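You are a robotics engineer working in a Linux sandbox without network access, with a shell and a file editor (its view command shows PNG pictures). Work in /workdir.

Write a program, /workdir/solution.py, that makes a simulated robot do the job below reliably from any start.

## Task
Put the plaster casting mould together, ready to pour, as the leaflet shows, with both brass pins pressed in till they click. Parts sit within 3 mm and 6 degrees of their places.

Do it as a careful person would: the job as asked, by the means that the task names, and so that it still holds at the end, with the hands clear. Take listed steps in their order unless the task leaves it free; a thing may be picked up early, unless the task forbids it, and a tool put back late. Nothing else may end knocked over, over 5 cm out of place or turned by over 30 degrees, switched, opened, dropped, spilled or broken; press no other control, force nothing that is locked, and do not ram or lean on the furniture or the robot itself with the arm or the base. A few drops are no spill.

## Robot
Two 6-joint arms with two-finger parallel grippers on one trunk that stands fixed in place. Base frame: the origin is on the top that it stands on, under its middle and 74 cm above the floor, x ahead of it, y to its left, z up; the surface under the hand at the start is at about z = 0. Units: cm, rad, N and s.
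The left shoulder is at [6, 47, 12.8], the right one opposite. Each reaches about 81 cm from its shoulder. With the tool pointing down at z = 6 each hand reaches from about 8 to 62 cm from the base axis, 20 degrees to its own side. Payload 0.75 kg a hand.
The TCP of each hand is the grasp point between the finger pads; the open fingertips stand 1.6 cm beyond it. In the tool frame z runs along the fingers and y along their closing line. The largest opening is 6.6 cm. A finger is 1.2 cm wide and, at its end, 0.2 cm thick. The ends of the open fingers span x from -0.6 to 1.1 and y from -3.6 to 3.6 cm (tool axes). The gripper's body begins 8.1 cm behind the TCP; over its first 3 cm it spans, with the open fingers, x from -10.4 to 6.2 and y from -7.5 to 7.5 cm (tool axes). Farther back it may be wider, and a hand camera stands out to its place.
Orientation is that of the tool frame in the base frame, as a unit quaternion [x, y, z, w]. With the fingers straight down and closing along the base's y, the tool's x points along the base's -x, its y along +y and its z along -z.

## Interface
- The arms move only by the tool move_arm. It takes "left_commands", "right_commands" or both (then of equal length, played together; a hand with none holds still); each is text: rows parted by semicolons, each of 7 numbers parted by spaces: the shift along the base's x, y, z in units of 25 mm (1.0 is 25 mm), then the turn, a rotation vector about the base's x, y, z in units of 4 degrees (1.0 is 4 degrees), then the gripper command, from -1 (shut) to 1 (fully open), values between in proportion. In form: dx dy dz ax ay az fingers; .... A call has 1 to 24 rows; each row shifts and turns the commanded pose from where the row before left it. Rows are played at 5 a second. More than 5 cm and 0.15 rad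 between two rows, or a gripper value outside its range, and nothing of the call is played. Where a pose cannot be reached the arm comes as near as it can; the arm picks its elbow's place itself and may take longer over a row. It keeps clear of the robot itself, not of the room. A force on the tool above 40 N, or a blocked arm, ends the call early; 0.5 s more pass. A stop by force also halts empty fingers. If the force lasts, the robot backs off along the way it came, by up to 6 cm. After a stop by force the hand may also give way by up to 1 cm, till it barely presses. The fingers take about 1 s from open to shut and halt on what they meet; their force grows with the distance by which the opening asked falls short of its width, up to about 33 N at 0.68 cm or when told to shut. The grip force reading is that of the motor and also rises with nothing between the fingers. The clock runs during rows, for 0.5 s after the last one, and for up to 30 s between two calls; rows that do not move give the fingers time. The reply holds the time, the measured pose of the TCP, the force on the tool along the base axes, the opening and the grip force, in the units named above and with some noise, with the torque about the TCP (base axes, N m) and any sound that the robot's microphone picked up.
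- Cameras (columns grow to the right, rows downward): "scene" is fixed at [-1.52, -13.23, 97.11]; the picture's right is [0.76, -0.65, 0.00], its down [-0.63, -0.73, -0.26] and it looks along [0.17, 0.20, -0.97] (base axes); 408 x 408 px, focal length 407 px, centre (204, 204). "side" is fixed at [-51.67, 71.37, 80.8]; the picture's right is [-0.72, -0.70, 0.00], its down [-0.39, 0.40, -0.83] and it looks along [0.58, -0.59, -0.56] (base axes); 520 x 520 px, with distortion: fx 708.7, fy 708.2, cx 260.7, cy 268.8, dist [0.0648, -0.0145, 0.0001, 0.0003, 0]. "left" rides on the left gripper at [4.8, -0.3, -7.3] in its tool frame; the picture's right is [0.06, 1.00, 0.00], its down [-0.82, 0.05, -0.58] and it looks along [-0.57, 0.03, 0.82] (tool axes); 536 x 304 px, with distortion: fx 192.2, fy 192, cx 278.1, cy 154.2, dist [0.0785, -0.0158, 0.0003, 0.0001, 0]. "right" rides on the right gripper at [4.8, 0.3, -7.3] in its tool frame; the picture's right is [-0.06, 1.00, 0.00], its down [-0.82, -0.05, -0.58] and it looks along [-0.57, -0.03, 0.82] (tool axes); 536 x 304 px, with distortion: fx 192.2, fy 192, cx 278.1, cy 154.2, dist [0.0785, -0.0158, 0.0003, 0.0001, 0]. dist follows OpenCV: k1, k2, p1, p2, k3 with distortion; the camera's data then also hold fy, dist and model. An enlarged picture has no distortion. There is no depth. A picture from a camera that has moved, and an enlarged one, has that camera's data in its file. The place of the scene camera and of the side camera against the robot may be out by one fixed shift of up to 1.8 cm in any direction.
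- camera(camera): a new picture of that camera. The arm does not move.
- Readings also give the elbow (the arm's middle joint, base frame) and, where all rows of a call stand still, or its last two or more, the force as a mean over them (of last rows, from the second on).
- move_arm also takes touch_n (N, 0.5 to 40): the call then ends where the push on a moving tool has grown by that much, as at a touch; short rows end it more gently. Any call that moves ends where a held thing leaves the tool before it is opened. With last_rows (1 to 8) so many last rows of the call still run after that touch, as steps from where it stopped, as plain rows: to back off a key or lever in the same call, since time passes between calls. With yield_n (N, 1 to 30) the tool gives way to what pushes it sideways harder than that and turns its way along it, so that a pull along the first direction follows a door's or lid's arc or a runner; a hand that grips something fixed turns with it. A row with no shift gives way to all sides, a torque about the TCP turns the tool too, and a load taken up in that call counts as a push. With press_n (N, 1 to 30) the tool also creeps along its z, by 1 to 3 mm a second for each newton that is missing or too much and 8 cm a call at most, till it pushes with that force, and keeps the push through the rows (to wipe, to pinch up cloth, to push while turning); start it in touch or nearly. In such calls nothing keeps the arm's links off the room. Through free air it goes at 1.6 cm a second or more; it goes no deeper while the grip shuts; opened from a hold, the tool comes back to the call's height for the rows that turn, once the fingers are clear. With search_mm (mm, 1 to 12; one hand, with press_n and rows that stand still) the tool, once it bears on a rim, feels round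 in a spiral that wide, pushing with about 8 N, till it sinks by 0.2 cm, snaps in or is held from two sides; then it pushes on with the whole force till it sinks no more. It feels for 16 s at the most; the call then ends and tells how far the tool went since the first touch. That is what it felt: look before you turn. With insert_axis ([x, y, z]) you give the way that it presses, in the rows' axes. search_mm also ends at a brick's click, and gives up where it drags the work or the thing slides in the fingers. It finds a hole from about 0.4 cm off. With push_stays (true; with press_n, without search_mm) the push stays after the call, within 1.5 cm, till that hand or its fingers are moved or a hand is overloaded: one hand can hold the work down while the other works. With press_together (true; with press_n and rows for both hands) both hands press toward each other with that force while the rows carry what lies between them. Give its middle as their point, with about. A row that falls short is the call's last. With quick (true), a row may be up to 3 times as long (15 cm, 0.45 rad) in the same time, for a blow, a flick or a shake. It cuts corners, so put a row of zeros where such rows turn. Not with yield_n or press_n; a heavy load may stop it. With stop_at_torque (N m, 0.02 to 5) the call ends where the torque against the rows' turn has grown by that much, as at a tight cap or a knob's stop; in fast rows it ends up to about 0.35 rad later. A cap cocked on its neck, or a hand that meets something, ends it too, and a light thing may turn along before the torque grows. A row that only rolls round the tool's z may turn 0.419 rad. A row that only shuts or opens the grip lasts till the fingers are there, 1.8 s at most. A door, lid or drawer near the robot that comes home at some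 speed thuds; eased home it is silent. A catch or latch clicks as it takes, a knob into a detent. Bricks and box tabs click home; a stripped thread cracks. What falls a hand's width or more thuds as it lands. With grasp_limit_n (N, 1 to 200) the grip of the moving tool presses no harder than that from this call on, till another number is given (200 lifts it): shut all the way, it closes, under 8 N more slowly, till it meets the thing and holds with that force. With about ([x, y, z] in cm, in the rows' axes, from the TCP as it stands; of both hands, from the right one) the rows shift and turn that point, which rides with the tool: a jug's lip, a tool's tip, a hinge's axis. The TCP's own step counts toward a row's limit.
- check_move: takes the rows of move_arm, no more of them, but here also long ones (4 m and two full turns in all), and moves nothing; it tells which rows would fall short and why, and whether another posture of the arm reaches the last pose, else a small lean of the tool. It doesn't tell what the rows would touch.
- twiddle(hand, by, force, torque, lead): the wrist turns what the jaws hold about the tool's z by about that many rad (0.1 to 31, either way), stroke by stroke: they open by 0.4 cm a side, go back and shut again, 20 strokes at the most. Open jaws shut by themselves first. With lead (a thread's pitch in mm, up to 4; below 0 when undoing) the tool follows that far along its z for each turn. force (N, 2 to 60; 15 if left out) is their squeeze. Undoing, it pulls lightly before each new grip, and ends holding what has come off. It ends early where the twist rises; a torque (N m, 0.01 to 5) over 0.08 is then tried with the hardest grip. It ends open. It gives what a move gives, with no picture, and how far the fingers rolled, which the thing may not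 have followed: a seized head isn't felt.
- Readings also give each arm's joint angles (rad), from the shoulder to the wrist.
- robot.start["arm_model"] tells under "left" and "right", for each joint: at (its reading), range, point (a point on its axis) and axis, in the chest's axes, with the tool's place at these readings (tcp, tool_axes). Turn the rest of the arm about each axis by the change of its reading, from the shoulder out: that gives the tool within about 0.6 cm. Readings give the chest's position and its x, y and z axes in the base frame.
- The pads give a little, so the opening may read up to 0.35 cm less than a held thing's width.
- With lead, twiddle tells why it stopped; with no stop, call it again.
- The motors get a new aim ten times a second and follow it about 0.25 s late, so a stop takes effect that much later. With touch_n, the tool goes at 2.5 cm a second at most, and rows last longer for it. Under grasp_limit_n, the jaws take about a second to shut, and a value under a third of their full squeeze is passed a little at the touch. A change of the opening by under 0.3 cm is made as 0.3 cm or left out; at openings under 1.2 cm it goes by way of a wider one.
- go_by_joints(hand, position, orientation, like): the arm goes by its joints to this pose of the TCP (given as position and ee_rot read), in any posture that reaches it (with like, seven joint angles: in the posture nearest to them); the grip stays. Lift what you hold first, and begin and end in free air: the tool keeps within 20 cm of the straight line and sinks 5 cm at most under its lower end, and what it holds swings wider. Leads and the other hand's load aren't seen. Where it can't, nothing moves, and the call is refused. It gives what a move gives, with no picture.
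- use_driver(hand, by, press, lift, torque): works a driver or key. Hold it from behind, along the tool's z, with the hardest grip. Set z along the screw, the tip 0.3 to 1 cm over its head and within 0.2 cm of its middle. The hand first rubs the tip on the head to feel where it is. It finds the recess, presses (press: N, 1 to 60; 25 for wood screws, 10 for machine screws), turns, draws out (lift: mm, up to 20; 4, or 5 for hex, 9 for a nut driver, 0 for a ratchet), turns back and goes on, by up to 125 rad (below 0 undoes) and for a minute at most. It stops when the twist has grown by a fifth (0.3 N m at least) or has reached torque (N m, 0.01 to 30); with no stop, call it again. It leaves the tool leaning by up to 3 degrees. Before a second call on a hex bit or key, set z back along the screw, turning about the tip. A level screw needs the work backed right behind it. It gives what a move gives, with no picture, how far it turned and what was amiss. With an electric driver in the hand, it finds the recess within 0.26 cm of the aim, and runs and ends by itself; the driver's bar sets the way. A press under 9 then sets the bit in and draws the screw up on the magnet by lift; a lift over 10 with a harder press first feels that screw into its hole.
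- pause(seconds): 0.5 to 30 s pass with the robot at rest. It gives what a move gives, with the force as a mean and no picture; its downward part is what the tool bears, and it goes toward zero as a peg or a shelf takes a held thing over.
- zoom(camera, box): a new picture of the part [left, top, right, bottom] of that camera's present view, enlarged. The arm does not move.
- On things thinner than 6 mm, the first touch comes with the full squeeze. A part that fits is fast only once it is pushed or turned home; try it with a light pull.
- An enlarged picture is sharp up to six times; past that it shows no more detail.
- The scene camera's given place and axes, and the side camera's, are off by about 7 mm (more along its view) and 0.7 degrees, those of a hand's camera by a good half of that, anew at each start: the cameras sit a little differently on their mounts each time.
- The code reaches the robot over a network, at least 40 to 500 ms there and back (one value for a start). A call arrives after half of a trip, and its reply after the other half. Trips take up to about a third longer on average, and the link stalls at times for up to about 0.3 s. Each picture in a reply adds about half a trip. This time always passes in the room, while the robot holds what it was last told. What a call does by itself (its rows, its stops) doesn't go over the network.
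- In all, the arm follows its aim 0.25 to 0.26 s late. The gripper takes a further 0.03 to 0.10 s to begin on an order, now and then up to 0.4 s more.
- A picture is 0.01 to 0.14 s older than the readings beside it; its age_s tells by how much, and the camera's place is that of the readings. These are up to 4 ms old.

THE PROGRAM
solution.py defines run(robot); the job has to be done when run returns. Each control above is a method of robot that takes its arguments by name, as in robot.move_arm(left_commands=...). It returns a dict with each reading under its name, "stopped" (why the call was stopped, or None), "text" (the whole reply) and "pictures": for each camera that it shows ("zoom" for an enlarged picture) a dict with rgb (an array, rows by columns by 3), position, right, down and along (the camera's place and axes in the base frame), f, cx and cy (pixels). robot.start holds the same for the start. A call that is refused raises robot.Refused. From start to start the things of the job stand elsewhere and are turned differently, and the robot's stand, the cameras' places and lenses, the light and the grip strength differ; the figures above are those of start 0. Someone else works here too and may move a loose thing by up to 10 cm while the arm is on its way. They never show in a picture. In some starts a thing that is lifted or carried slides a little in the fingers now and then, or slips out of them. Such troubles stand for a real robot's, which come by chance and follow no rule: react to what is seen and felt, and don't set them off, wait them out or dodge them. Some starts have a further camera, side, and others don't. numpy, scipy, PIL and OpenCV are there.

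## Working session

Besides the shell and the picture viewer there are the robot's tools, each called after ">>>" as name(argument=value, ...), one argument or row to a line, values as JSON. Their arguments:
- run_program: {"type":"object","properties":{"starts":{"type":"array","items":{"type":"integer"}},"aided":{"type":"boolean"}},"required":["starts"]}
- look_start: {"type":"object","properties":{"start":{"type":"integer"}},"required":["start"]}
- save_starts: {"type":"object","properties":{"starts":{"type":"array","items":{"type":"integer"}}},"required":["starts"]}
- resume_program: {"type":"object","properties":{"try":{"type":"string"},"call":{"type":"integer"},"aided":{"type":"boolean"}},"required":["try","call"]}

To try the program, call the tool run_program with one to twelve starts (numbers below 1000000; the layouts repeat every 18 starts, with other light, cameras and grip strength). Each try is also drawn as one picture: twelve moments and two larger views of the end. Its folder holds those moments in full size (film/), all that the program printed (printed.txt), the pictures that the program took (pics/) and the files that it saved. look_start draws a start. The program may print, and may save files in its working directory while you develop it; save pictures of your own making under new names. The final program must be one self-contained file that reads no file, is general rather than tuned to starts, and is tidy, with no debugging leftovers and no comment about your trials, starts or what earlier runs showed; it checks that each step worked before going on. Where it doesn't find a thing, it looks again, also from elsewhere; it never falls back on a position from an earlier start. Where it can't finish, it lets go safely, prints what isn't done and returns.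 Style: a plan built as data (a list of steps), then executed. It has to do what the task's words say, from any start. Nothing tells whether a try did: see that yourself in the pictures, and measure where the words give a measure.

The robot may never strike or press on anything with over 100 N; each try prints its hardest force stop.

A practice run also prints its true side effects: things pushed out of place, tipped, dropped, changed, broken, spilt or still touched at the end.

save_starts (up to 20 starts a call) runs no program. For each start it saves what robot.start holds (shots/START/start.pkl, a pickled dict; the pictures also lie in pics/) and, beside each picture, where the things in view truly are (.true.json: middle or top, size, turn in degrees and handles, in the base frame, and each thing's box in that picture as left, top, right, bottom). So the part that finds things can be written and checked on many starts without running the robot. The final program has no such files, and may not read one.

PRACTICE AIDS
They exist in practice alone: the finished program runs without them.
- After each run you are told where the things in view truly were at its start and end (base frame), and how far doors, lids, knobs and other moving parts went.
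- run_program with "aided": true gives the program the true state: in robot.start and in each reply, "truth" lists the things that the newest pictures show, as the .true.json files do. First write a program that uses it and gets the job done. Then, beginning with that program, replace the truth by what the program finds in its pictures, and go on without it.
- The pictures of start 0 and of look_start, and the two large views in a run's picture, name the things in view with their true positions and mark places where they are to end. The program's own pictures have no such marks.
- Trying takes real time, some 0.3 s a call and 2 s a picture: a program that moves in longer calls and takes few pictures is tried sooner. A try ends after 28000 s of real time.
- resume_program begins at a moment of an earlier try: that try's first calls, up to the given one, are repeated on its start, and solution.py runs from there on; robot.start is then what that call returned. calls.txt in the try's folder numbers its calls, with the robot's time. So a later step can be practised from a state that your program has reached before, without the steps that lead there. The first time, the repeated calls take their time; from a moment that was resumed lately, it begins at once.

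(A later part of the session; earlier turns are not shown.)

View /workdir/w/cmp_029_0.png

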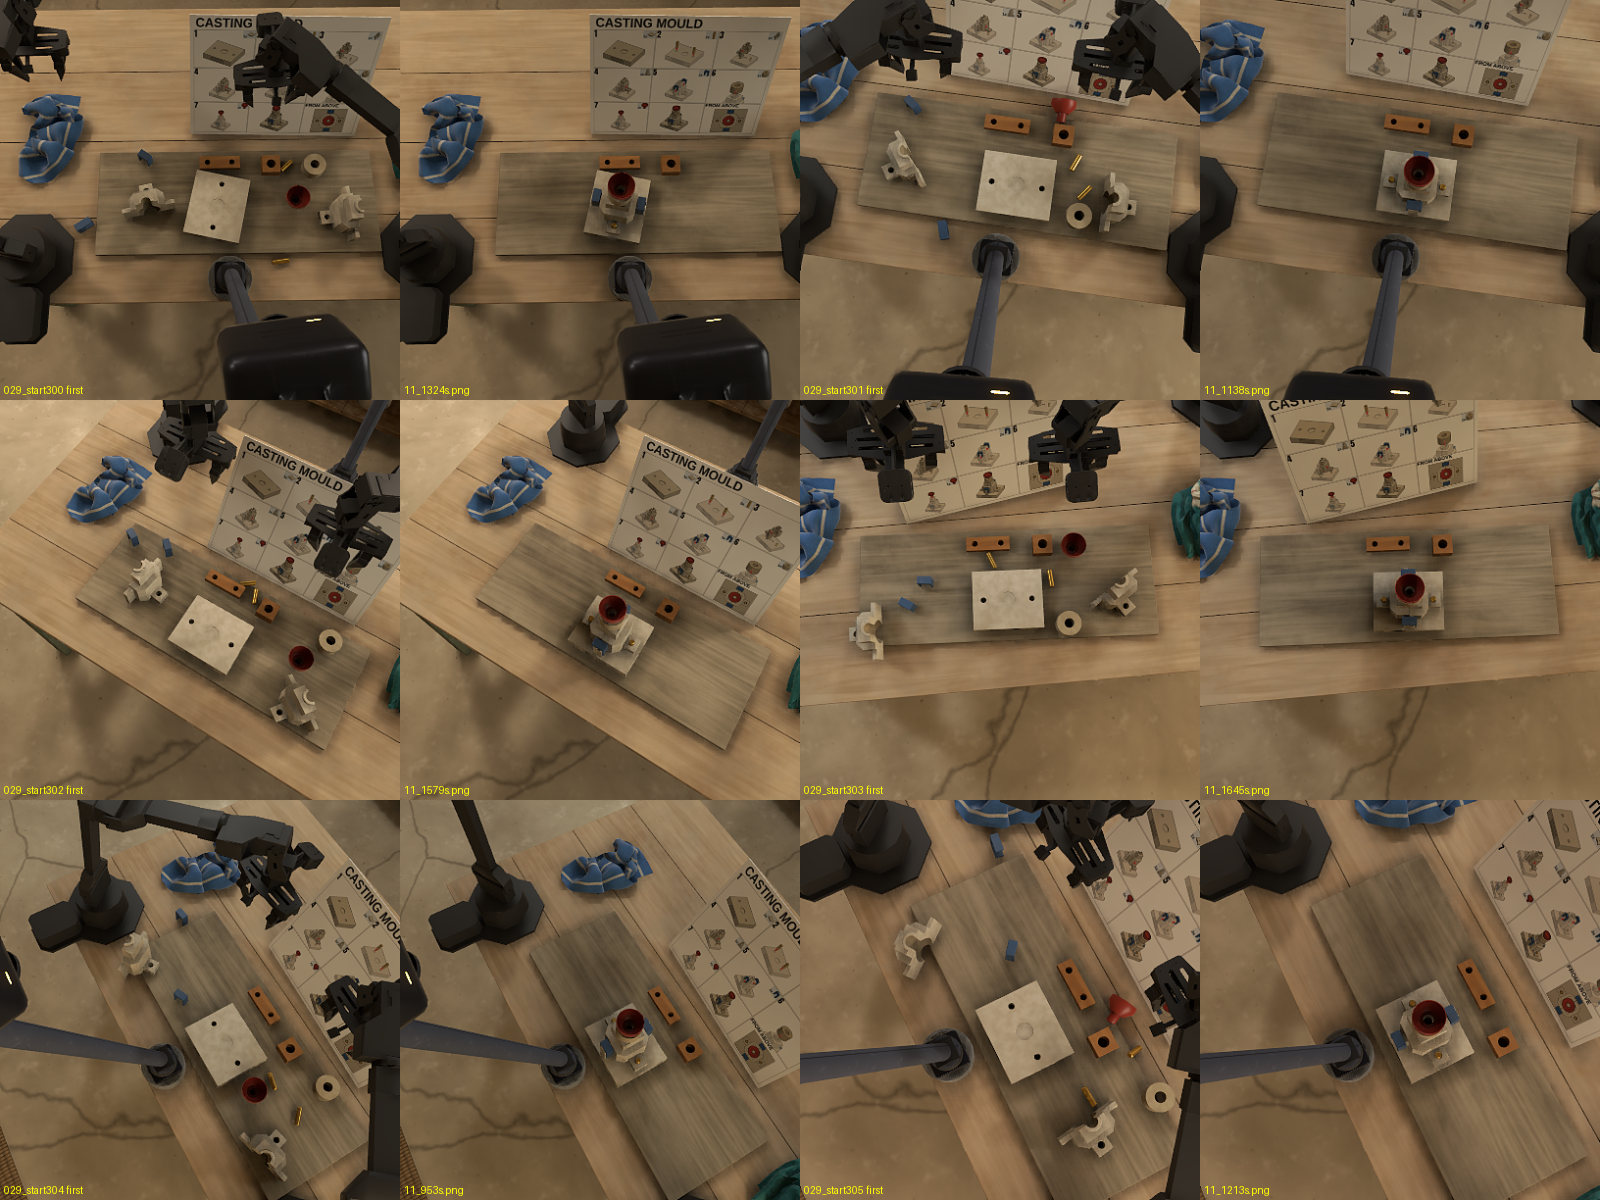

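View /workdir/w/cmp_029_1.png

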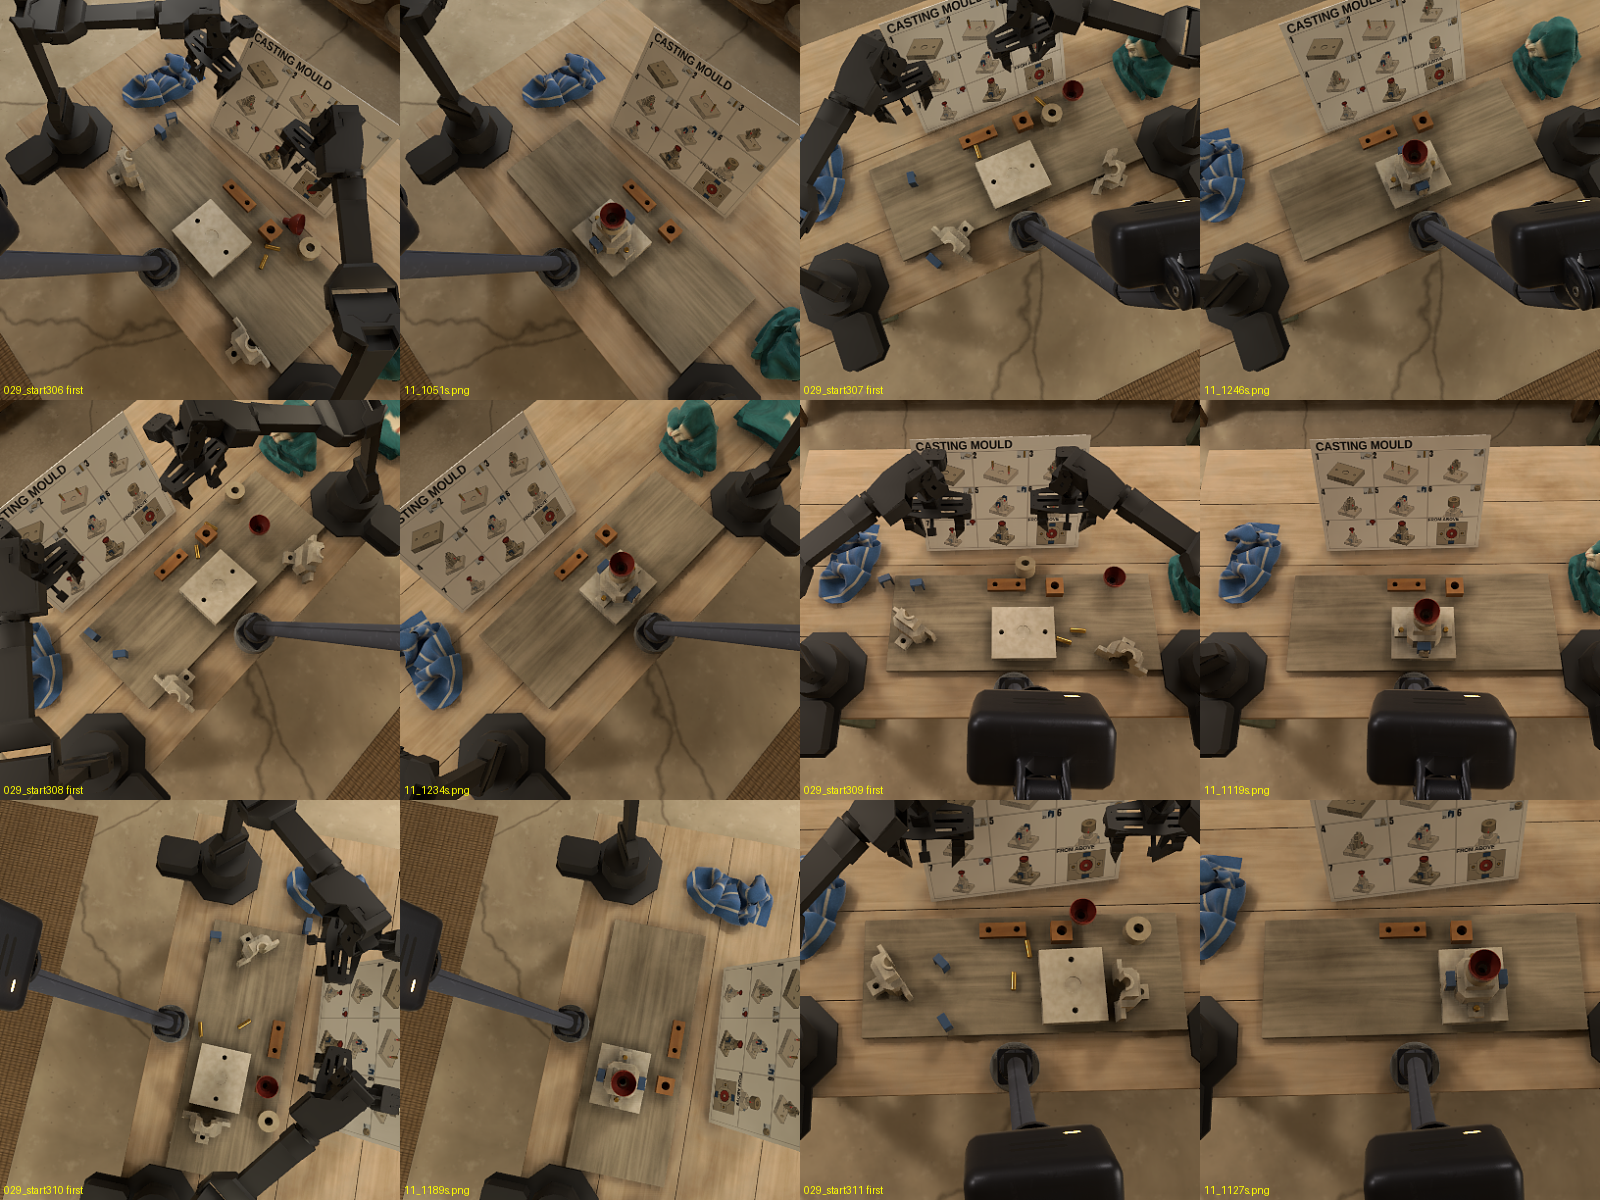

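>>> run_program(
  starts=[312,313,314,315,316,317,330,331,333,332,334,335],
  aided=false,
)

```text
start 312: the program ran to its end; ended at 1281 s after 824 calls; force stops 0; side effects: none; picture: runs/030_start312/film.png
truly, at the start (base frame, cm): mould foot middle [55.5, -7.8, 2.6], turned 90.0 degrees; mould half middle [61.3, 8.3, 6.3], turned -128.0 degrees; seam clamp middle [41.6, -26.2, 3.2], turned -166.0 degrees; mould half middle [61.0, -32.7, 6.3], turned -152.0 degrees; seam clamp middle [39.9, -47.0, 0.9], turned -25.0 degrees; plaster collar middle [46.2, 10.2, 2.8], turned 0.0 degrees; slip funnel middle [39.3, -14.0, 3.6], turned 19.0 degrees; locating pin middle [35.4, -14.0, 0.6], turned 63.0 degrees; locating pin middle [43.9, 16.3, 1.8], turned 39.0 degrees; folded teal t-shirt middle [54.5, 66.8, 3.1], turned 91.0 degrees; folded teal t-shirt middle [53.7, 66.3, 1.0], turned 89.0 degrees; teal t-shirt middle [38.2, 41.5, 3.5], its own corners (two of the hem, then the upper outer ends) [[46.2, 40.9, 0.2], [38.3, 38.9, 0.1], [36.4, 51.3, 0.1], [44.2, 34.2, 0.3]], the middle of its top edge [28.9, 46.7, 0.2], 18% lying open; blue towel middle [32.3, -54.2, 1.9], its own corners [[26.6, -62.3, 0.1], [21.6, -47.6, 0.2], [31.2, -46.7, 2.8], [43.7, -58.5, 0.1]], 26% lying open; mould leaflet middle [22.6, -2.5, 13.3], turned 91.0 degrees; mould ware board middle [51.5, -7.8, 1.9], turned 90.0 degrees
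truly, at the end (base frame, cm): mould foot middle [55.4, -7.8, 2.6], turned 90.0 degrees; mould half middle [55.5, -11.2, 9.1], turned -90.0 degrees; seam clamp middle [50.3, -7.8, 7.8], turned -90.0 degrees; mould half middle [55.5, -4.2, 9.1], turned 90.0 degrees; seam clamp middle [60.5, -7.7, 7.8], turned -89.0 degrees; plaster collar middle [55.3, -7.7, 15.1], turned 1.0 degrees; slip funnel middle [55.3, -7.8, 17.1], turned 46.0 degrees; locating pin middle [55.4, -13.2, 4.6], turned 131.0 degrees; locating pin middle [55.5, -2.4, 4.6], turned 179.0 degrees; blue towel middle [32.3, -54.2, 1.9], its own corners [[26.6, -62.3, 0.1], [21.6, -47.6, 0.2], [31.1, -46.6, 2.8], [43.7, -58.6, 0.1]], 26% lying open; folded teal t-shirt middle [54.5, 66.8, 3.1], turned 91.0 degrees; teal t-shirt middle [38.2, 41.5, 3.5], its own corners (two of the hem, then the upper outer ends) [[46.2, 40.9, 0.2], [38.3, 38.9, 0.1], [36.4, 51.3, 0.1], [44.2, 34.2, 0.3]], the middle of its top edge [28.9, 46.7, 0.2], 18% lying open; folded teal t-shirt middle [53.7, 66.3, 1.0], turned 89.0 degrees
Looking afresh, since the funnel cannot be put in as it is held
The mould is together and ready to pour.

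start 313: the program ran to its end; ended at 1280 s after 757 calls; force stops 0; side effects: none; picture: runs/030_start313/film.png
truly, at the start (base frame, cm): mould foot middle [55.8, -6.4, 2.6], turned 89.0 degrees; mould half middle [69.2, 11.7, 5.6], turned -59.0 degrees; seam clamp middle [52.8, -22.8, 3.2], turned -52.0 degrees; mould half middle [63.7, -30.4, 6.3], turned -88.0 degrees; seam clamp middle [39.7, -44.4, 1.6], turned -84.0 degrees; plaster collar middle [52.8, 7.6, 2.8], turned 3.0 degrees; slip funnel middle [41.3, 9.0, 3.6], turned -98.0 degrees; locating pin middle [46.7, -11.7, 1.8], turned -23.0 degrees; locating pin middle [42.2, -13.2, 3.4], turned 89.0 degrees; mould leaflet middle [24.5, -1.0, 13.3], turned 83.0 degrees; mould ware board middle [51.8, -6.3, 1.9], turned 89.0 degrees; blue towel middle [32.3, -54.1, 1.9], its own corners [[26.6, -62.3, 0.1], [21.6, -47.6, 0.2], [31.2, -46.6, 2.9], [43.7, -58.1, 0.1]], 25% lying open; teal t-shirt middle [38.2, 41.5, 3.5], its own corners (two of the hem, then the upper outer ends) [[46.2, 40.9, 0.2], [38.3, 38.9, 0.1], [36.4, 51.3, 0.1], [44.2, 34.2, 0.3]], the middle of its top edge [28.9, 46.7, 0.2], 18% lying open
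truly, at the end (base frame, cm): mould foot middle [55.8, -6.4, 2.6], turned 89.0 degrees; mould half middle [55.9, -9.9, 9.1], turned -91.0 degrees; seam clamp middle [50.8, -6.3, 7.8], turned -91.0 degrees; mould half middle [55.9, -2.9, 9.1], turned 90.0 degrees; seam clamp middle [60.9, -6.5, 7.8], turned 89.0 degrees; plaster collar middle [56.0, -6.5, 15.1], turned 47.0 degrees; slip funnel middle [56.1, -6.6, 17.1], turned 109.0 degrees; locating pin middle [55.8, -11.8, 4.6], turned -150.0 degrees; locating pin middle [55.9, -1.0, 4.6], turned 15.0 degrees; blue towel middle [32.3, -54.1, 1.9], its own corners [[26.6, -62.3, 0.1], [21.6, -47.6, 0.2], [31.2, -46.6, 2.9], [43.7, -58.1, 0.1]], 25% lying open; folded teal t-shirt middle [54.5, 66.8, 3.1], turned 91.0 degrees; teal t-shirt middle [38.2, 41.5, 3.5], its own corners (two of the hem, then the upper outer ends) [[46.2, 40.9, 0.2], [38.3, 38.9, 0.1], [36.4, 51.3, 0.1], [44.2, 34.2, 0.3]], the middle of its top edge [28.9, 46.7, 0.2], 18% lying open; folded teal t-shirt middle [53.7, 66.3, 1.0], turned 89.0 degrees
The mould is together and ready to pour.

start 314: the program ran to its end; ended at 1031 s after 656 calls; force stops 0; side effects: none; picture: runs/030_start314/film.png
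truly, at the start (base frame, cm): mould foot middle [15.0, -2.5, 2.6], turned -90.0 degrees; mould half middle [6.2, -18.1, 6.3], turned -128.0 degrees; seam clamp middle [20.6, 14.6, 3.2], turned 41.0 degrees; mould half middle [7.3, 25.9, 6.3], turned 50.0 degrees; seam clamp middle [26.6, 32.8, 2.0], turned -175.0 degrees; plaster collar middle [21.3, -23.5, 2.8], turned 73.0 degrees; slip funnel middle [29.1, -6.4, 3.6], turned 114.0 degrees; locating pin middle [20.4, -14.2, 1.8], turned 143.0 degrees; locating pin middle [25.1, 0.1, 1.8], turned -148.0 degrees; mould leaflet middle [46.8, -6.2, 13.3], turned -96.0 degrees; mould ware board middle [19.0, -2.5, 1.9], turned -90.0 degrees; blue towel middle [37.7, 44.1, 1.9], its own corners [[43.4, 52.3, 0.1], [48.4, 37.6, 0.2], [38.8, 36.6, 2.9], [26.3, 48.1, 0.1]], 25% lying open
truly, at the end (base frame, cm): mould foot middle [15.0, -2.5, 2.6], turned -90.0 degrees; mould half middle [15.0, -6.0, 9.1], turned -90.0 degrees; seam clamp middle [20.1, -2.5, 7.8], turned 90.0 degrees; mould half middle [15.0, 1.0, 9.1], turned 90.0 degrees; seam clamp middle [10.0, -2.6, 7.8], turned -90.0 degrees; plaster collar middle [15.0, -2.5, 15.1], turned -110.0 degrees; slip funnel middle [14.9, -2.6, 17.1], turned 179.0 degrees; locating pin middle [15.0, -7.9, 4.6], turned -65.0 degrees; locating pin middle [15.0, 2.9, 4.6], turned -9.0 degrees; teal t-shirt middle [31.8, -51.5, 3.5], its own corners (two of the hem, then the upper outer ends) [[23.8, -50.9, 0.2], [31.7, -48.9, 0.1], [33.6, -61.3, 0.1], [25.8, -44.2, 0.3]], the middle of its top edge [41.1, -56.7, 0.2], 18% lying open; blue towel middle [37.7, 44.1, 1.9], its own corners [[43.4, 52.3, 0.1], [48.4, 37.6, 0.2], [38.8, 36.6, 2.9], [26.3, 48.1, 0.1]],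 25% lying open
The mould is together and ready to pour.

start 315: the program ran to its end; ended at 1718 s after 852 calls; force stops 0; side effects: none; picture: runs/030_start315/film.png
truly, at the start (base frame, cm): mould foot middle [56.9, -7.4, 2.6], turned 88.0 degrees; mould half middle [65.3, 17.4, 6.3], turned 0.0 degrees; seam clamp middle [40.6, -38.0, 3.2], turned -16.0 degrees; mould half middle [46.4, -29.0, 6.3], turned -134.0 degrees; seam clamp middle [59.5, -39.9, 3.2], turned -164.0 degrees; plaster collar middle [67.8, 5.1, 2.4], turned 95.0 degrees; slip funnel middle [50.6, 12.4, 3.6], turned -4.0 degrees; locating pin middle [41.1, 14.9, 1.8], turned 44.0 degrees; locating pin middle [39.0, -3.7, 0.6], turned 177.0 degrees; folded teal t-shirt middle [54.6, 66.8, 3.1], turned 91.0 degrees; folded teal t-shirt middle [53.7, 66.3, 1.0], turned 89.0 degrees; teal t-shirt middle [38.2, 41.5, 3.5], its own corners (two of the hem, then the upper outer ends) [[46.2, 40.9, 0.2], [38.3, 38.9, 0.1], [36.4, 51.3, 0.1], [44.2, 34.1, 0.3]], the middle of its top edge [28.9, 46.7, 0.2], 18% lying open; mould leaflet middle [23.0, 2.0, 13.3], turned 90.0 degrees; mould ware board middle [52.9, -7.2, 1.9], turned 88.0 degrees; blue towel middle [32.2, -54.1, 1.9], its own corners [[26.6, -62.3, 0.1], [21.6, -47.6, 0.2], [31.2, -46.6, 2.9], [43.7, -58.1, 0.1]], 25% lying open
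truly, at the end (base frame, cm): mould foot middle [57.0, -7.6, 2.6], turned 88.0 degrees; mould half middle [56.8, -11.0, 9.1], turned -92.0 degrees; seam clamp middle [62.0, -7.8, 7.8], turned 88.0 degrees; mould half middle [57.1, -4.0, 9.1], turned 88.0 degrees; seam clamp middle [51.8, -7.4, 7.8], turned -92.0 degrees; plaster collar middle [57.0, -7.6, 15.1], turned 67.0 degrees; slip funnel middle [57.1, -7.6, 17.1], turned -37.0 degrees; locating pin middle [57.2, -2.2, 4.6], turned 87.0 degrees; locating pin middle [56.7, -12.9, 4.6], turned 148.0 degrees; blue towel middle [32.2, -54.1, 1.9], its own corners [[26.6, -62.3, 0.1], [21.6, -47.6, 0.2], [31.2, -46.6, 2.9], [43.7, -58.1, 0.1]], 25% lying open; folded teal t-shirt middle [54.6, 66.8, 3.1], turned 91.0 degrees; teal t-shirt middle [38.2, 41.5, 3.5], its own corners (two of the hem, then the upper outer ends) [[46.2, 40.9, 0.2], [38.3, 38.9, 0.1], [36.4, 51.3, 0.1], [44.2, 34.1, 0.3]], the middle of its top edge [28.9, 46.7, 0.2], 18% lying open; folded teal t-shirt middle [53.7, 66.3, 1.0], turned 89.0 degrees
The mould is together and ready to pour.

start 316: the program ran to its end; ended at 1186 s after 701 calls; force stops 0; side effects: none; picture: runs/030_start316/film.png
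truly, at the start (base frame, cm): mould foot middle [15.0, -2.5, 2.6], turned -90.0 degrees; mould half middle [2.3, -21.0, 5.7], turned 118.0 degrees; seam clamp middle [3.5, 26.7, 1.5], turned -120.0 degrees; mould half middle [16.3, 14.3, 6.3], turned 32.0 degrees; seam clamp middle [29.8, 27.5, 3.2], turned 121.0 degrees; plaster collar middle [31.5, -25.6, 2.8], turned -161.0 degrees; slip funnel middle [18.7, -24.6, 3.6], turned 27.0 degrees; locating pin middle [31.6, -18.2, 1.8], turned 119.0 degrees; locating pin middle [31.4, -12.5, 1.8], turned -141.0 degrees; mould leaflet middle [46.3, 6.6, 13.3], turned -90.0 degrees; mould ware board middle [19.0, -2.5, 1.9], turned -90.0 degrees; blue towel middle [37.7, 44.1, 1.9], its own corners [[43.4, 52.3, 0.1], [48.4, 37.6, 0.2], [38.8, 36.6, 2.9], [26.3, 48.1, 0.1]], 25% lying open; teal t-shirt middle [31.8, -51.5, 3.5], its own corners (two of the hem, then the upper outer ends) [[23.8, -50.9, 0.2], [31.7, -48.9, 0.1], [33.6, -61.3, 0.1], [25.8, -44.2, 0.3]], the middle of its top edge [41.1, -56.7, 0.2], 18% lying open
truly, at the end (base frame, cm): mould foot middle [15.0, -2.4, 2.6], turned -90.0 degrees; mould half middle [15.0, -5.9, 9.1], turned -90.0 degrees; seam clamp middle [20.0, -2.4, 7.8], turned -90.0 degrees; mould half middle [15.0, 1.1, 9.1], turned 90.0 degrees; seam clamp middle [10.0, -2.3, 7.8], turned 90.0 degrees; plaster collar middle [15.1, -2.3, 15.1], turned -45.0 degrees; slip funnel middle [15.2, -2.3, 17.1], turned 58.0 degrees; locating pin middle [15.0, 3.0, 4.6], turned -14.0 degrees; locating pin middle [15.0, -7.8, 4.6], turned -68.0 degrees; teal t-shirt middle [31.8, -51.5, 3.5], its own corners (two of the hem, then the upper outer ends) [[23.8, -50.9, 0.2], [31.7,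 -48.9, 0.1], [33.6, -61.3, 0.1], [25.8, -44.2, 0.3]], the middle of its top edge [41.1, -56.7, 0.2], 18% lying open; blue towel middle [37.7, 44.1, 1.9], its own corners [[43.4, 52.3, 0.1], [48.4, 37.6, 0.2], [38.8, 36.6, 2.9], [26.3, 48.1, 0.1]], 25% lying open; folded teal t-shirt middle [15.5, -76.8, 3.1], turned -89.0 degrees; folded teal t-shirt middle [16.3, -76.3, 1.0], turned -91.0 degrees
Looking afresh, since the fingers did not get the pin
Looking afresh, since the right arm was stopped: stopped in row 7 (right hand): the held thing left the tool; the commanded pose is now the measured one
The mould is together and ready to pour.

start 317: the program ran to its end; ended at 1103 s after 654 calls; force stops 0; side effects: none; picture: runs/030_start317/film.png
truly, at the start (base frame, cm): mould foot middle [15.0, -2.5, 2.6], turned -90.0 degrees; mould half middle [20.7, -23.6, 6.3], turned -58.0 degrees; seam clamp middle [31.6, 22.8, 3.2], turned -75.0 degrees; mould half middle [17.5, 27.5, 6.3], turned 136.0 degrees; seam clamp middle [1.6, 24.9, 0.9], turned -102.0 degrees; plaster collar middle [33.5, -24.5, 2.4], turned -2.0 degrees; slip funnel middle [34.9, -12.1, 1.8], turned -153.0 degrees; locating pin middle [7.0, -12.4, 1.8], turned -162.0 degrees; locating pin middle [33.1, -1.3, 0.6], turned 2.0 degrees; mould leaflet middle [48.4, -8.1, 13.3], turned -91.0 degrees; mould ware board middle [19.0, -2.5, 1.9], turned -90.0 degrees; blue towel middle [37.7, 44.1, 1.9], its own corners [[43.4, 52.3, 0.1], [48.4, 37.6, 0.2], [38.8, 36.6, 2.9], [26.3, 48.1, 0.1]], 25% lying open
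truly, at the end (base frame, cm): mould foot middle [15.0, -2.5, 2.6], turned -90.0 degrees; mould half middle [15.0, -5.9, 9.1], turned -90.0 degrees; seam clamp middle [9.8, -2.5, 7.8], turned 90.0 degrees; mould half middle [15.0, 1.1, 9.1], turned 90.0 degrees; seam clamp middle [20.2, -2.3, 7.8], turned -89.0 degrees; plaster collar middle [15.0, -2.4, 15.1], turned -156.0 degrees; slip funnel middle [15.0, -2.3, 17.1], turned -27.0 degrees; locating pin middle [15.0, -7.9, 4.6], turned 105.0 degrees; locating pin middle [15.0, 2.9, 4.6], turned -45.0 degrees; teal t-shirt middle [31.8, -51.5, 3.5], its own corners (two of the hem, then the upper outer ends) [[23.8, -50.9, 0.2], [31.7, -48.9, 0.1], [33.6, -61.3, 0.1], [25.8, -44.2, 0.3]], the middle of its top edge [41.1, -56.7, 0.2], 18% lying open; blue towel middle [37.7, 44.1, 1.9], its own corners [[43.4, 52.3, 0.1], [48.4, 37.6, 0.2], [38.8, 36.6, 2.9], [26.3, 48.1, 0.1]], 25% lying open
The mould is together and ready to pour.

start 330: the program ran to its end; ended at 1402 s after 820 calls; force stops 0; side effects: none; picture: runs/030_start330/film.png
truly, at the start (base frame, cm): mould foot middle [55.5, -7.8, 2.6], turned 90.0 degrees; mould half middle [61.3, 8.2, 6.3], turned -128.0 degrees; seam clamp middle [41.6, -26.2, 3.2], turned -166.0 degrees; mould half middle [61.0, -32.7, 6.3], turned -152.0 degrees; seam clamp middle [39.9, -47.0, 0.9], turned -25.0 degrees; plaster collar middle [46.2, 10.2, 2.8], turned 0.0 degrees; slip funnel middle [39.3, -14.1, 3.6], turned 19.0 degrees; locating pin middle [35.4, -14.0, 0.6], turned 63.0 degrees; locating pin middle [43.9, 16.3, 1.8], turned 39.0 degrees; mould leaflet middle [22.6, -2.5, 13.3], turned 91.0 degrees; mould ware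 board middle [51.5, -7.8, 1.9], turned 90.0 degrees; blue towel middle [32.3, -54.2, 1.9], its own corners [[26.6, -62.3, 0.1], [21.6, -47.6, 0.2], [31.1, -46.7, 2.8], [43.7, -58.5, 0.1]], 26% lying open; teal t-shirt middle [38.2, 41.5, 3.5], its own corners (two of the hem, then the upper outer ends) [[46.2, 40.9, 0.2], [38.3, 38.9, 0.1], [36.4, 51.3, 0.1], [44.2, 34.1, 0.3]], the middle of its top edge [28.9, 46.7, 0.2], 18% lying open
truly, at the end (base frame, cm): mould foot middle [55.4, -7.9, 2.6], turned 89.0 degrees; mould half middle [55.3, -11.3, 9.1], turned -91.0 degrees; seam clamp middle [50.2, -7.8, 7.8], turned -90.0 degrees; mould half middle [55.4, -4.3, 9.1], turned 89.0 degrees; seam clamp middle [60.4, -7.8, 7.8], turned 89.0 degrees; plaster collar middle [55.2, -7.8, 15.1], turned -1.0 degrees; slip funnel middle [55.3, -7.8, 17.1], turned 58.0 degrees; locating pin middle [55.3, -13.3, 4.6], turned 139.0 degrees; locating pin middle [55.5, -2.5, 4.6], turned 166.0 degrees; blue towel middle [32.3, -54.2, 1.9], its own corners [[26.6, -62.3, 0.1], [21.6, -47.6, 0.2], [31.1, -46.6, 2.8], [43.7, -58.6, 0.2]], 26% lying open; teal t-shirt middle [38.2, 41.5, 3.5], its own corners (two of the hem, then the upper outer ends) [[46.2, 40.9, 0.2], [38.3, 38.9, 0.1], [36.4, 51.3, 0.1], [44.2, 34.1, 0.3]], the middle of its top edge [28.9, 46.7, 0.2], 18% lying open
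Looking afresh, since the pin seems to have been moved
Looking afresh, since no way was found to bring the second half
Looking afresh, since no way was found to bring the second half
The mould is together and ready to pour.

start 331: the program ran to its end; ended at 1446 s after 844 calls; force stops 0; side effects: none; picture: runs/030_start331/film.png
truly, at the start (base frame, cm): mould foot middle [55.8, -6.4, 2.6], turned 89.0 degrees; mould half middle [69.2, 11.7, 5.6], turned -59.0 degrees; seam clamp middle [52.8, -22.8, 3.2], turned -52.0 degrees; mould half middle [63.7, -30.4, 6.3], turned -88.0 degrees; seam clamp middle [39.7, -44.4, 1.6], turned -84.0 degrees; plaster collar middle [52.8, 7.6, 2.8], turned 3.0 degrees; slip funnel middle [41.3, 9.0, 3.6], turned -98.0 degrees; locating pin middle [46.7, -11.7, 1.8], turned -23.0 degrees; locating pin middle [42.2, -13.2, 3.4], turned 89.0 degrees; mould leaflet middle [24.5, -1.0, 13.3], turned 83.0 degrees; mould ware board middle [51.8, -6.3, 1.9], turned 89.0 degrees; blue towel middle [32.3, -54.1, 1.9], its own corners [[26.6, -62.3, 0.1], [21.6, -47.6, 0.2], [31.2, -46.6, 2.9], [43.7, -58.1, 0.1]], 25% lying open; teal t-shirt middle [38.2, 41.5, 3.5], its own corners (two of the hem, then the upper outer ends) [[46.2, 40.9, 0.2], [38.3, 38.9, 0.1], [36.4, 51.3, 0.1], [44.2, 34.2, 0.3]], the middle of its top edge [28.9, 46.7, 0.2], 18% lying open
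truly, at the end (base frame, cm): mould foot middle [55.8, -6.3, 2.6], turned 89.0 degrees; mould half middle [55.8, -9.7, 9.1], turned -91.0 degrees; seam clamp middle [50.5, -6.2, 7.8], turned -90.0 degrees; mould half middle [55.9, -2.8, 9.1], turned 89.0 degrees; seam clamp middle [60.9, -6.3, 7.8], turned 89.0 degrees; plaster collar middle [55.9, -6.2, 15.1], turned 46.0 degrees; slip funnel middle [56.0, -6.3, 17.1], turned 135.0 degrees; locating pin middle [55.8, -11.7, 4.6], turned -164.0 degrees; locating pin middle [55.9, -0.9, 4.6], turned 25.0 degrees; blue towel middle [32.3, -54.1, 1.9], its own corners [[26.6, -62.3, 0.1], [21.6, -47.6, 0.2], [31.2, -46.6, 2.9], [43.7, -58.1, 0.1]], 25% lying open; teal t-shirt middle [38.2, 41.5, 3.5], its own corners (two of the hem, then the upper outer ends) [[46.2, 40.9, 0.2], [38.3, 38.9, 0.1], [36.4, 51.3, 0.1], [44.2, 34.2, 0.3]], the middle of its top edge [28.9, 46.7, 0.2], 18% lying open
Looking afresh, since the right arm was stopped: stopped in row 23 (right hand): the held thing left the tool; the commanded pose is now the measured one
The mould is together and ready to pour.

start 333: the program ran to its end; ended at 1000 s after 628 calls; force stops 0; side effects: none; picture: runs/030_start333/film.png
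truly, at the start (base frame, cm): mould foot middle [56.9, -7.4, 2.6], turned 88.0 degrees; mould half middle [65.3, 17.4, 6.3], turned 0.0 degrees; seam clamp middle [40.6, -38.0, 3.2], turned -16.0 degrees; mould half middle [46.4, -29.0, 6.3], turned -134.0 degrees; seam clamp middle [59.5, -39.9, 3.2], turned -164.0 degrees; plaster collar middle [67.8, 5.1, 2.4], turned 95.0 degrees; slip funnel middle [50.6, 12.4, 3.6], turned -4.0 degrees; locating pin middle [41.1, 14.9, 1.8], turned 44.0 degrees; locating pin middle [39.0, -3.7, 0.6], turned 177.0 degrees; folded teal t-shirt middle [54.6, 66.8, 3.1], turned 91.0 degrees; folded teal t-shirt middle [53.7, 66.3, 1.0], turned 89.0 degrees; teal t-shirt middle [38.2, 41.5, 3.5], its own corners (two of the hem, then the upper outer ends) [[46.2, 40.9, 0.2], [38.3, 38.9, 0.1], [36.4, 51.3, 0.1], [44.2, 34.1, 0.3]], the middle of its top edge [28.9, 46.7, 0.2], 18% lying open; mould leaflet middle [23.0, 2.0, 13.3], turned 90.0 degrees; mould ware board middle [52.9, -7.2, 1.9], turned 88.0 degrees; blue towel middle [32.2, -54.1, 1.9], its own corners [[26.6, -62.3, 0.1], [21.6, -47.6, 0.2], [31.2, -46.6, 2.9], [43.7, -58.1, 0.1]], 25% lying open
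truly, at the end (base frame, cm): mould foot middle [56.9, -7.3, 2.6], turned 88.0 degrees; mould half middle [56.7, -10.8, 9.1], turned -92.0 degrees; seam clamp middle [61.8, -7.4, 7.8], turned 88.0 degrees; mould half middle [57.0, -3.8, 9.1], turned 88.0 degrees; seam clamp middle [51.8, -7.1, 7.8], turned -93.0 degrees; plaster collar middle [67.9, 5.1, 2.4], turned 95.0 degrees; slip funnel middle [50.6, 12.4, 3.6], turned -4.0 degrees; locating pin middle [57.1, -1.9, 4.6], turned 59.0 degrees; locating pin middle [56.7, -12.7, 4.6], turned 180.0 degrees; blue towel middle [32.2, -54.1, 1.9], its own corners [[26.6, -62.3, 0.1], [21.6, -47.6, 0.2], [31.2, -46.6, 2.9], [43.7, -58.1, 0.1]], 25% lying open; teal t-shirt middle [38.2, 41.5, 3.5], its own corners (two of the hem, then the upper outer ends) [[46.2, 40.9, 0.2], [38.3, 38.9, 0.1], [36.4, 51.3, 0.1], [44.2, 34.1, 0.3]], the middle of its top edge [28.9, 46.7, 0.2], 18% lying open
Looking afresh, since the fingertips did not meet the pin
Giving up: the second clamp cannot be made to sit right
Not done: second clamp, collar, funnel

start 332: the program ran to its end; ended at 1090 s after 712 calls; force stops 0; side effects: none; picture: runs/030_start332/film.png
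truly, at the start (base frame, cm): mould foot middle [15.0, -2.5, 2.6], turned -90.0 degrees; mould half middle [6.2, -18.1, 6.3], turned -128.0 degrees; seam clamp middle [20.6, 14.6, 3.2], turned 41.0 degrees; mould half middle [7.3, 25.9, 6.3], turned 50.0 degrees; seam clamp middle [26.6, 32.8, 2.0], turned -175.0 degrees; plaster collar middle [21.3, -23.5, 2.8], turned 73.0 degrees; slip funnel middle [29.1, -6.4, 3.6], turned 114.0 degrees; locating pin middle [20.4, -14.2, 1.8], turned 143.0 degrees; locating pin middle [25.1, 0.1, 1.8], turned -148.0 degrees; mould leaflet middle [46.8, -6.2, 13.3], turned -96.0 degrees; blue towel middle [37.7, 44.1, 1.9], its own corners [[43.4, 52.3, 0.1], [48.4, 37.6, 0.2], [38.8, 36.6, 2.9], [26.3, 48.1, 0.1]], 25% lying open; mould ware board middle [19.0, -2.5, 1.9], turned -90.0 degrees
truly, at the end (base frame, cm): mould foot middle [15.0, -2.5, 2.6], turned -90.0 degrees; mould half middle [15.0, -6.0, 9.1], turned -90.0 degrees; seam clamp middle [20.0, -2.4, 7.8], turned 90.0 degrees; mould half middle [14.9, 1.0, 9.1], turned 90.0 degrees; seam clamp middle [9.8, -2.5, 7.8], turned -89.0 degrees; plaster collar middle [14.8, -2.6, 15.1], turned -116.0 degrees; slip funnel middle [14.9, -2.6, 17.1], turned -112.0 degrees; locating pin middle [15.0, -7.9, 4.6], turned 2.0 degrees; locating pin middle [15.0, 2.9, 4.6], turned 55.0 degrees; teal t-shirt middle [31.8, -51.5, 3.5], its own corners (two of the hem, then the upper outer ends) [[23.8, -50.9, 0.2], [31.7, -48.9, 0.1], [33.6, -61.3, 0.1], [25.8, -44.2, 0.3]], the middle of its top edge [41.1, -56.7, 0.2], 18% lying open; blue towel middle [37.7, 44.1, 1.9], its own corners [[43.4, 52.3, 0.1], [48.4, 37.6, 0.2], [38.8, 36.6, 2.9], [26.3, 48.1, 0.1]], 25%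 lying open
The mould is together and ready to pour.

start 334: the program ran to its end; ended at 1131 s after 593 calls; force stops 0; side effects: none; picture: runs/030_start334/film.png
truly, at the start (base frame, cm): mould foot middle [15.0, -2.5, 2.6], turned -90.0 degrees; mould half middle [2.3, -20.9, 5.7], turned 118.0 degrees; seam clamp middle [3.5, 26.7, 1.5], turned -120.0 degrees; mould half middle [16.3, 14.4, 6.3], turned 32.0 degrees; seam clamp middle [29.8, 27.5, 3.2], turned 121.0 degrees; plaster collar middle [31.5, -25.6, 2.8], turned -161.0 degrees; slip funnel middle [18.7, -24.6, 3.6], turned 27.0 degrees; locating pin middle [31.6, -18.2, 1.8], turned 119.0 degrees; locating pin middle [31.4, -12.5, 1.8], turned -141.0 degrees; mould leaflet middle [46.3, 6.6, 13.3], turned -90.0 degrees; mould ware board middle [19.0, -2.5, 1.9], turned -90.0 degrees; blue towel middle [37.7, 44.1, 1.9], its own corners [[43.4, 52.3, 0.1], [48.4, 37.6, 0.2], [38.8, 36.6, 2.9], [26.3, 48.1, 0.1]], 25% lying open
truly, at the end (base frame, cm): mould foot middle [15.0, -2.4, 2.6], turned -90.0 degrees; mould half middle [15.0, -5.9, 9.1], turned -89.0 degrees; seam clamp middle [20.0, -2.3, 7.8], turned -89.0 degrees; mould half middle [15.0, 1.1, 9.1], turned 91.0 degrees; seam clamp middle [10.0, -2.5, 7.8], turned -89.0 degrees; plaster collar middle [15.0, -2.4, 15.1], turned -168.0 degrees; slip funnel middle [15.0, -2.5, 17.1], turned 70.0 degrees; locating pin middle [15.0, 3.0, 4.6], turned -18.0 degrees; locating pin middle [15.0, -7.8, 4.6], turned -51.0 degrees; teal t-shirt middle [31.8, -51.5, 3.5], its own corners (two of the hem, then the upper outer ends) [[23.8, -50.9, 0.2], [31.7, -48.9, 0.1], [33.6, -61.3, 0.1], [25.8, -44.1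, 0.3]], the middle of its top edge [41.1, -56.7, 0.2], 18% lying open; blue towel middle [37.7, 44.1, 1.9], its own corners [[43.4, 52.3, 0.1], [48.4, 37.6, 0.2], [38.8, 36.6, 2.9], [26.3, 48.1, 0.1]], 25% lying open; folded teal t-shirt middle [15.5, -76.8, 3.1], turned -89.0 degrees; folded teal t-shirt middle [16.4, -76.3, 1.0], turned -91.0 degrees
The mould is together and ready to pour.

start 335: the program ran to its end; ended at 1113 s after 641 calls; force stops 0; side effects: none; picture: runs/030_start335/film.png
truly, at the start (base frame, cm): mould foot middle [15.0, -2.5, 2.6], turned -90.0 degrees; mould half middle [20.7, -23.6, 6.3], turned -58.0 degrees; seam clamp middle [31.6, 22.8, 3.2], turned -75.0 degrees; mould half middle [17.5, 27.5, 6.3], turned 136.0 degrees; seam clamp middle [1.6, 24.9, 0.9], turned -102.0 degrees; plaster collar middle [33.5, -24.5, 2.4], turned -2.0 degrees; slip funnel middle [34.9, -12.1, 1.8], turned -153.0 degrees; locating pin middle [7.0, -12.4, 1.8], turned -162.0 degrees; locating pin middle [33.1, -1.3, 0.6], turned 2.0 degrees; mould leaflet middle [48.4, -8.1, 13.3], turned -91.0 degrees; blue towel middle [37.7, 44.1, 1.9], its own corners [[43.4, 52.3, 0.1], [48.4, 37.6, 0.2], [38.8, 36.6, 2.9], [26.3, 48.1, 0.1]], 25% lying open; mould ware board middle [19.0, -2.5, 1.9], turned -90.0 degrees
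truly, at the end (base frame, cm): mould foot middle [15.0, -2.4, 2.6], turned -90.0 degrees; mould half middle [15.0, -5.8, 9.1], turned -90.0 degrees; seam clamp middle [9.9, -2.4, 7.8], turned 90.0 degrees; mould half middle [15.0, 1.2, 9.1], turned 90.0 degrees; seam clamp middle [20.0, -2.3, 7.8], turned -89.0 degrees; plaster collar middle [15.0, -2.4, 15.1], turned -169.0 degrees; slip funnel middle [15.0, -2.3, 17.1], turned -26.0 degrees; locating pin middle [15.0, 3.0, 4.6], turned 12.0 degrees; teal t-shirt middle [31.8, -51.5, 3.5], its own corners (two of the hem, then the upper outer ends) [[23.8, -50.9, 0.2], [31.7, -48.9, 0.1], [33.6, -61.3, 0.1], [25.8, -44.2, 0.3]], the middle of its top edge [41.1, -56.7, 0.2], 18% lying open; blue towel middle [37.7, 44.1, 1.9], its own corners [[43.4, 52.3, 0.1], [48.4, 37.6, 0.2], [38.8, 36.6, 2.9], [26.3, 48.1, 0.1]], 25% lying open; folded teal t-shirt middle [15.5, -76.8, 3.1], turned -89.0 degrees; folded teal t-shirt middle [16.3, -76.3, 1.0], turned -91.0 degrees
The mould is together and ready to pour.
```

```bash
cd /workdir; wc -l src/*; cat build.sh; cat src/80_main.py
```

```text
   210 src/10_geometry.py
   169 src/20_parts.py
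   394 src/30_vision.py
   336 src/40_arm.py
   532 src/50_world.py
   313 src/60_planner.py
   435 src/70_skills.py
   186 src/80_main.py
  2575 total
#!/bin/sh
cd /workdir; cat src/*.py > solution.py
[ "$1" = final ] || cat devlog.py >> solution.py
[ "$1" = faults ] && cat faults.py >> solution.py
[ "$1" = faults2 ] && cat faults2.py >> solution.py
python3 -c "import ast;ast.parse(open('solution.py').read())"


# ------------------------------------------------------------------ the job

def on_foot(x, y, z, heading=0.0):
    return turn(Z * heading) @ shift(x, y, FOOT_TOP + z)


PIN_FIT = dict(entry=1.4, rise=3.2, drops=(0.5, 0.85), press=33, clicks=True)
HALF_FIT = dict(entry=2.6, rise=4.4, aside=(1.3, 0, 0))
CLAMP_FIT = dict(entry=3.25, rise=5.8, drops=(0.0, 0.8, 1.6, 2.4), aside=(0, 0.5, 0), rests_on=HALF, press=15,
                 slides=True)

PLAN = [
    Step("first pin", PIN, on_foot(PIN_SPACING, 0, -1.4), **PIN_FIT),
    Step("second pin", PIN, on_foot(PIN_SPACING, 0, -1.4, np.pi), **PIN_FIT),
    Step("first half", HALF, on_foot(0, 0, 0), **HALF_FIT),
    Step("second half", HALF, on_foot(0, 0, 0, np.pi), **HALF_FIT),
    Step("first clamp", CLAMP, on_foot(0, 5.15, 1.75), **CLAMP_FIT),
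    Step("second clamp", CLAMP, on_foot(0, 5.15, 1.75, np.pi), **CLAMP_FIT),
    Step("collar", COLLAR, on_foot(0, 0, 9.55), entry=0.65, rise=2.45, rests_on=HALF),
    Step("funnel", FUNNEL, on_foot(0, 0, 10.75), entry=2.0, rise=3.8, rests_on=COLLAR),
]

ALLOWED = np.array([0.3, 6 * DEG])
AIMED_AT, PUT_UP_WITH = 0.7, 1.4        # shares of what is allowed: at first, and where nothing more can be done
MOST_MOVES, MOST_TRIES, MOST_REPEATS = 80, 4, 8


def misfit(kind, pose, place):
    """How far a part's middle is from where it belongs, and by how much it is turned."""
    distance = np.linalg.norm(moved(pose, kind.shape.centre) - moved(place, kind.shape.centre))
    twins = pose @ np.array(kind.twins)
    if kind.is_round:
        return np.array([distance, angle_between(twins[:, :3, 2], place[:3, 2]).min()])
    return np.array([distance, np.linalg.norm(rotvec_of(inverse(place) @ twins), axis=1).min()])


class Job:
    def __init__(self, robot, plan):
        self.plan, self.setbacks = plan, (Trouble, robot.Refused, ValueError, LookupError, cv2.error)
        self.world = World(robot, [(step.kind, step.place) for step in plan])
        self.worker = Worker(self.world)
        self.tries, self.shares = dict.fromkeys(plan, 0), dict.fromkeys(plan, AIMED_AT)

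    def fitted(self, step):
        return next((thing for thing in self.world.things if thing.goal and thing.goal.step is step), None)

    def goal(self, step):
        return Goal(step, self.world.foot, [thing for thing in self.world.all_of(step.rests_on) if thing.goal])

    def is_built_on(self, step):
        return not step.slides and any(self.fitted(later) for later in self.plan[self.plan.index(step):]
                                       if later.kind is not step.kind)

    def is_done(self, step, share):
        """Whether a step's part sits right, to within a share of what is allowed."""
        thing = self.fitted(step)
        if thing is None:
            return False
        if step.clicks:
            return thing.clicked or self.is_built_on(step)
        return np.all(misfit(step.kind, thing.local, step.place) < share * ALLOWED)

    def left_to_do(self):
        return [step for step in self.plan if not self.is_done(step, self.shares[step])]

    def take_stock(self, from_scratch):
        """Free the hands, find all things anew, and see which of them are in their places."""
        world, worker = self.world, self.worker
        for arm in world.arms:
            worker.get_clear(arm)
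        worker.survey(from_scratch)
        for arm in world.arms[::-1]:
            if not arm.calibrated:
                worker.calibrate(arm)
        if set(world.missing()) & set(PARTS):
            worker.search(set(world.missing()) & set(PARTS))
        for step in self.plan:
            for thing in world.all_of(step.kind):
                near = np.all(misfit(step.kind, thing.pose, world.foot.pose @ step.place) < ALLOWED)
                if near and not thing.goal and not self.fitted(step):
                    thing.displace(min(variants(step.kind),
                                       key=lambda variant: gap(thing.pose @ variant, world.foot.pose @ step.place)[1]))
                    thing.goal = self.goal(step)
                    thing.ride_on(world.foot)

    def bring(self, step):
        """Carry a loose part to a step's place or to where it can be taken better, or else out of the way."""
        world, worker, goal = self.world, self.worker, self.goal(step)
        loose = [thing for thing in world.loose_parts() if thing.kind is step.kind]
        if not loose:
            raise Trouble(f"the {step.name} is not to be found")
        strays = [thing for thing in world.loose_parts() if world.is_over_foot(thing)]
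        for thing in loose + strays:
            worker.make_sure(thing)
        transfers = [plan_transfer(world, thing, None, resting_places(world, thing))
                     for thing in strays if thing not in loose]
        transfers.append(plan_move(world, [thing for thing in loose if thing in strays] or loose, goal))
        transfer = next((transfer for transfer in transfers if np.isfinite(transfer.cost)), None)
        if transfer is None:
            for thing in loose:
                worker.look_again(thing)
                if thing.shunts < MOST_REPEATS and (drag := plan_drag(world, thing)):
                    return worker.drag(thing, *drag)
            raise Trouble(f"no way was found to bring the {step.name}")
        worker.pick(transfer)
        if transfer.arm.held and not len(transfer.stops):
            self.tries[step], self.shares[step] = self.tries[step] + 1, AIMED_AT
            worker.put(transfer.arm, goal)
        elif transfer.arm.held:
            worker.set_down(transfer.arm, transfer.stops)

    def can_press(self, step, thing, most):
        offset = (thing.pose - thing.goal.pose)[:3, 3]
        near = np.linalg.norm(offset[:2]) < (0.7 if step.slides else 0.4)
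        return (step.press and near and misfit(step.kind, thing.local, step.place)[1] < 12 * DEG
                and (step.clicks or step.slides or offset[2] > 0.15) and thing.presses < most)

    def can_redo(self, step, thing):
        is_fast = step.clicks and (thing.local - step.place)[2, 3] < 0.28
        if is_fast or self.tries[step] >= (2 if self.is_done(step, 0.76) else MOST_TRIES):
            return False
        return np.isfinite(plan_delivery(self.world, [thing], thing.goal).cost)

    def advance(self, step):
        """Make one move toward getting a step done."""
        thing, is_free = self.fitted(step), not self.is_built_on(step)
        if thing is None:
            self.bring(step)
        elif is_free and self.can_press(step, thing, most=4 if step.clicks else 3):
            self.worker.press(thing)
        elif is_free and self.can_redo(step, thing):
            thing.goal = None
            thing.ride_on(None)
        elif is_free and not self.is_done(step, 0.85) and self.can_press(step, thing, most=6):
            self.worker.press(thing)
        elif self.shares[step] < PUT_UP_WITH:
            self.shares[step] = PUT_UP_WITH
        else:
            raise GiveUp(f"the {step.name} cannot be made to sit right")

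    def carry_out(self):
        """Work through the plan in its order, taking stock after any trouble and before calling it done.

        A trouble that keeps coming back casts doubt on all that has been learnt.
        """
        self.worker.get_ready()
        up_to_date, troubles, repeats = False, [], 0
        for _ in range(MOST_MOVES):
            try:
                if not up_to_date or not self.left_to_do():
                    self.take_stock(from_scratch=repeats == MOST_REPEATS // 2)
                    up_to_date, repeats = True, 0
                    if not self.left_to_do():
                        return
                step = self.left_to_do()[0]
                for earlier in self.plan[:self.plan.index(step)]:
                    self.shares[earlier] = max(self.shares[earlier], 1.0)
                self.advance(step)
            except self.setbacks as trouble:
                troubles.append([word for word in str(trouble).split() if word.isalpha()])
                up_to_date, repeats = False, troubles.count(troubles[-1])
                if repeats > MOST_REPEATS:
                    raise GiveUp(trouble) from trouble
                print(f"Looking afresh, since {trouble}")

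    def withdraw(self):
        """Leave nothing in the hands, and the hands clear of everything."""
        for arm in self.world.arms:
            try:
                self.worker.get_clear(arm)
                self.worker.park(arm)
            except self.setbacks as trouble:
                print(f"The {arm.name} arm stays where it is: {trouble}")


def run(robot):
    job = Job(robot, PLAN)
    try:
        job.carry_out()
    except (GiveUp, *job.setbacks) as reason:
        print(f"Giving up: {reason}")
    job.withdraw()
    left = [step.name for step in PLAN if not job.is_done(step, 1.0)]
    print(f"Not done: {', '.join(left)}" if left else "The mould is together and ready to pour.")
```

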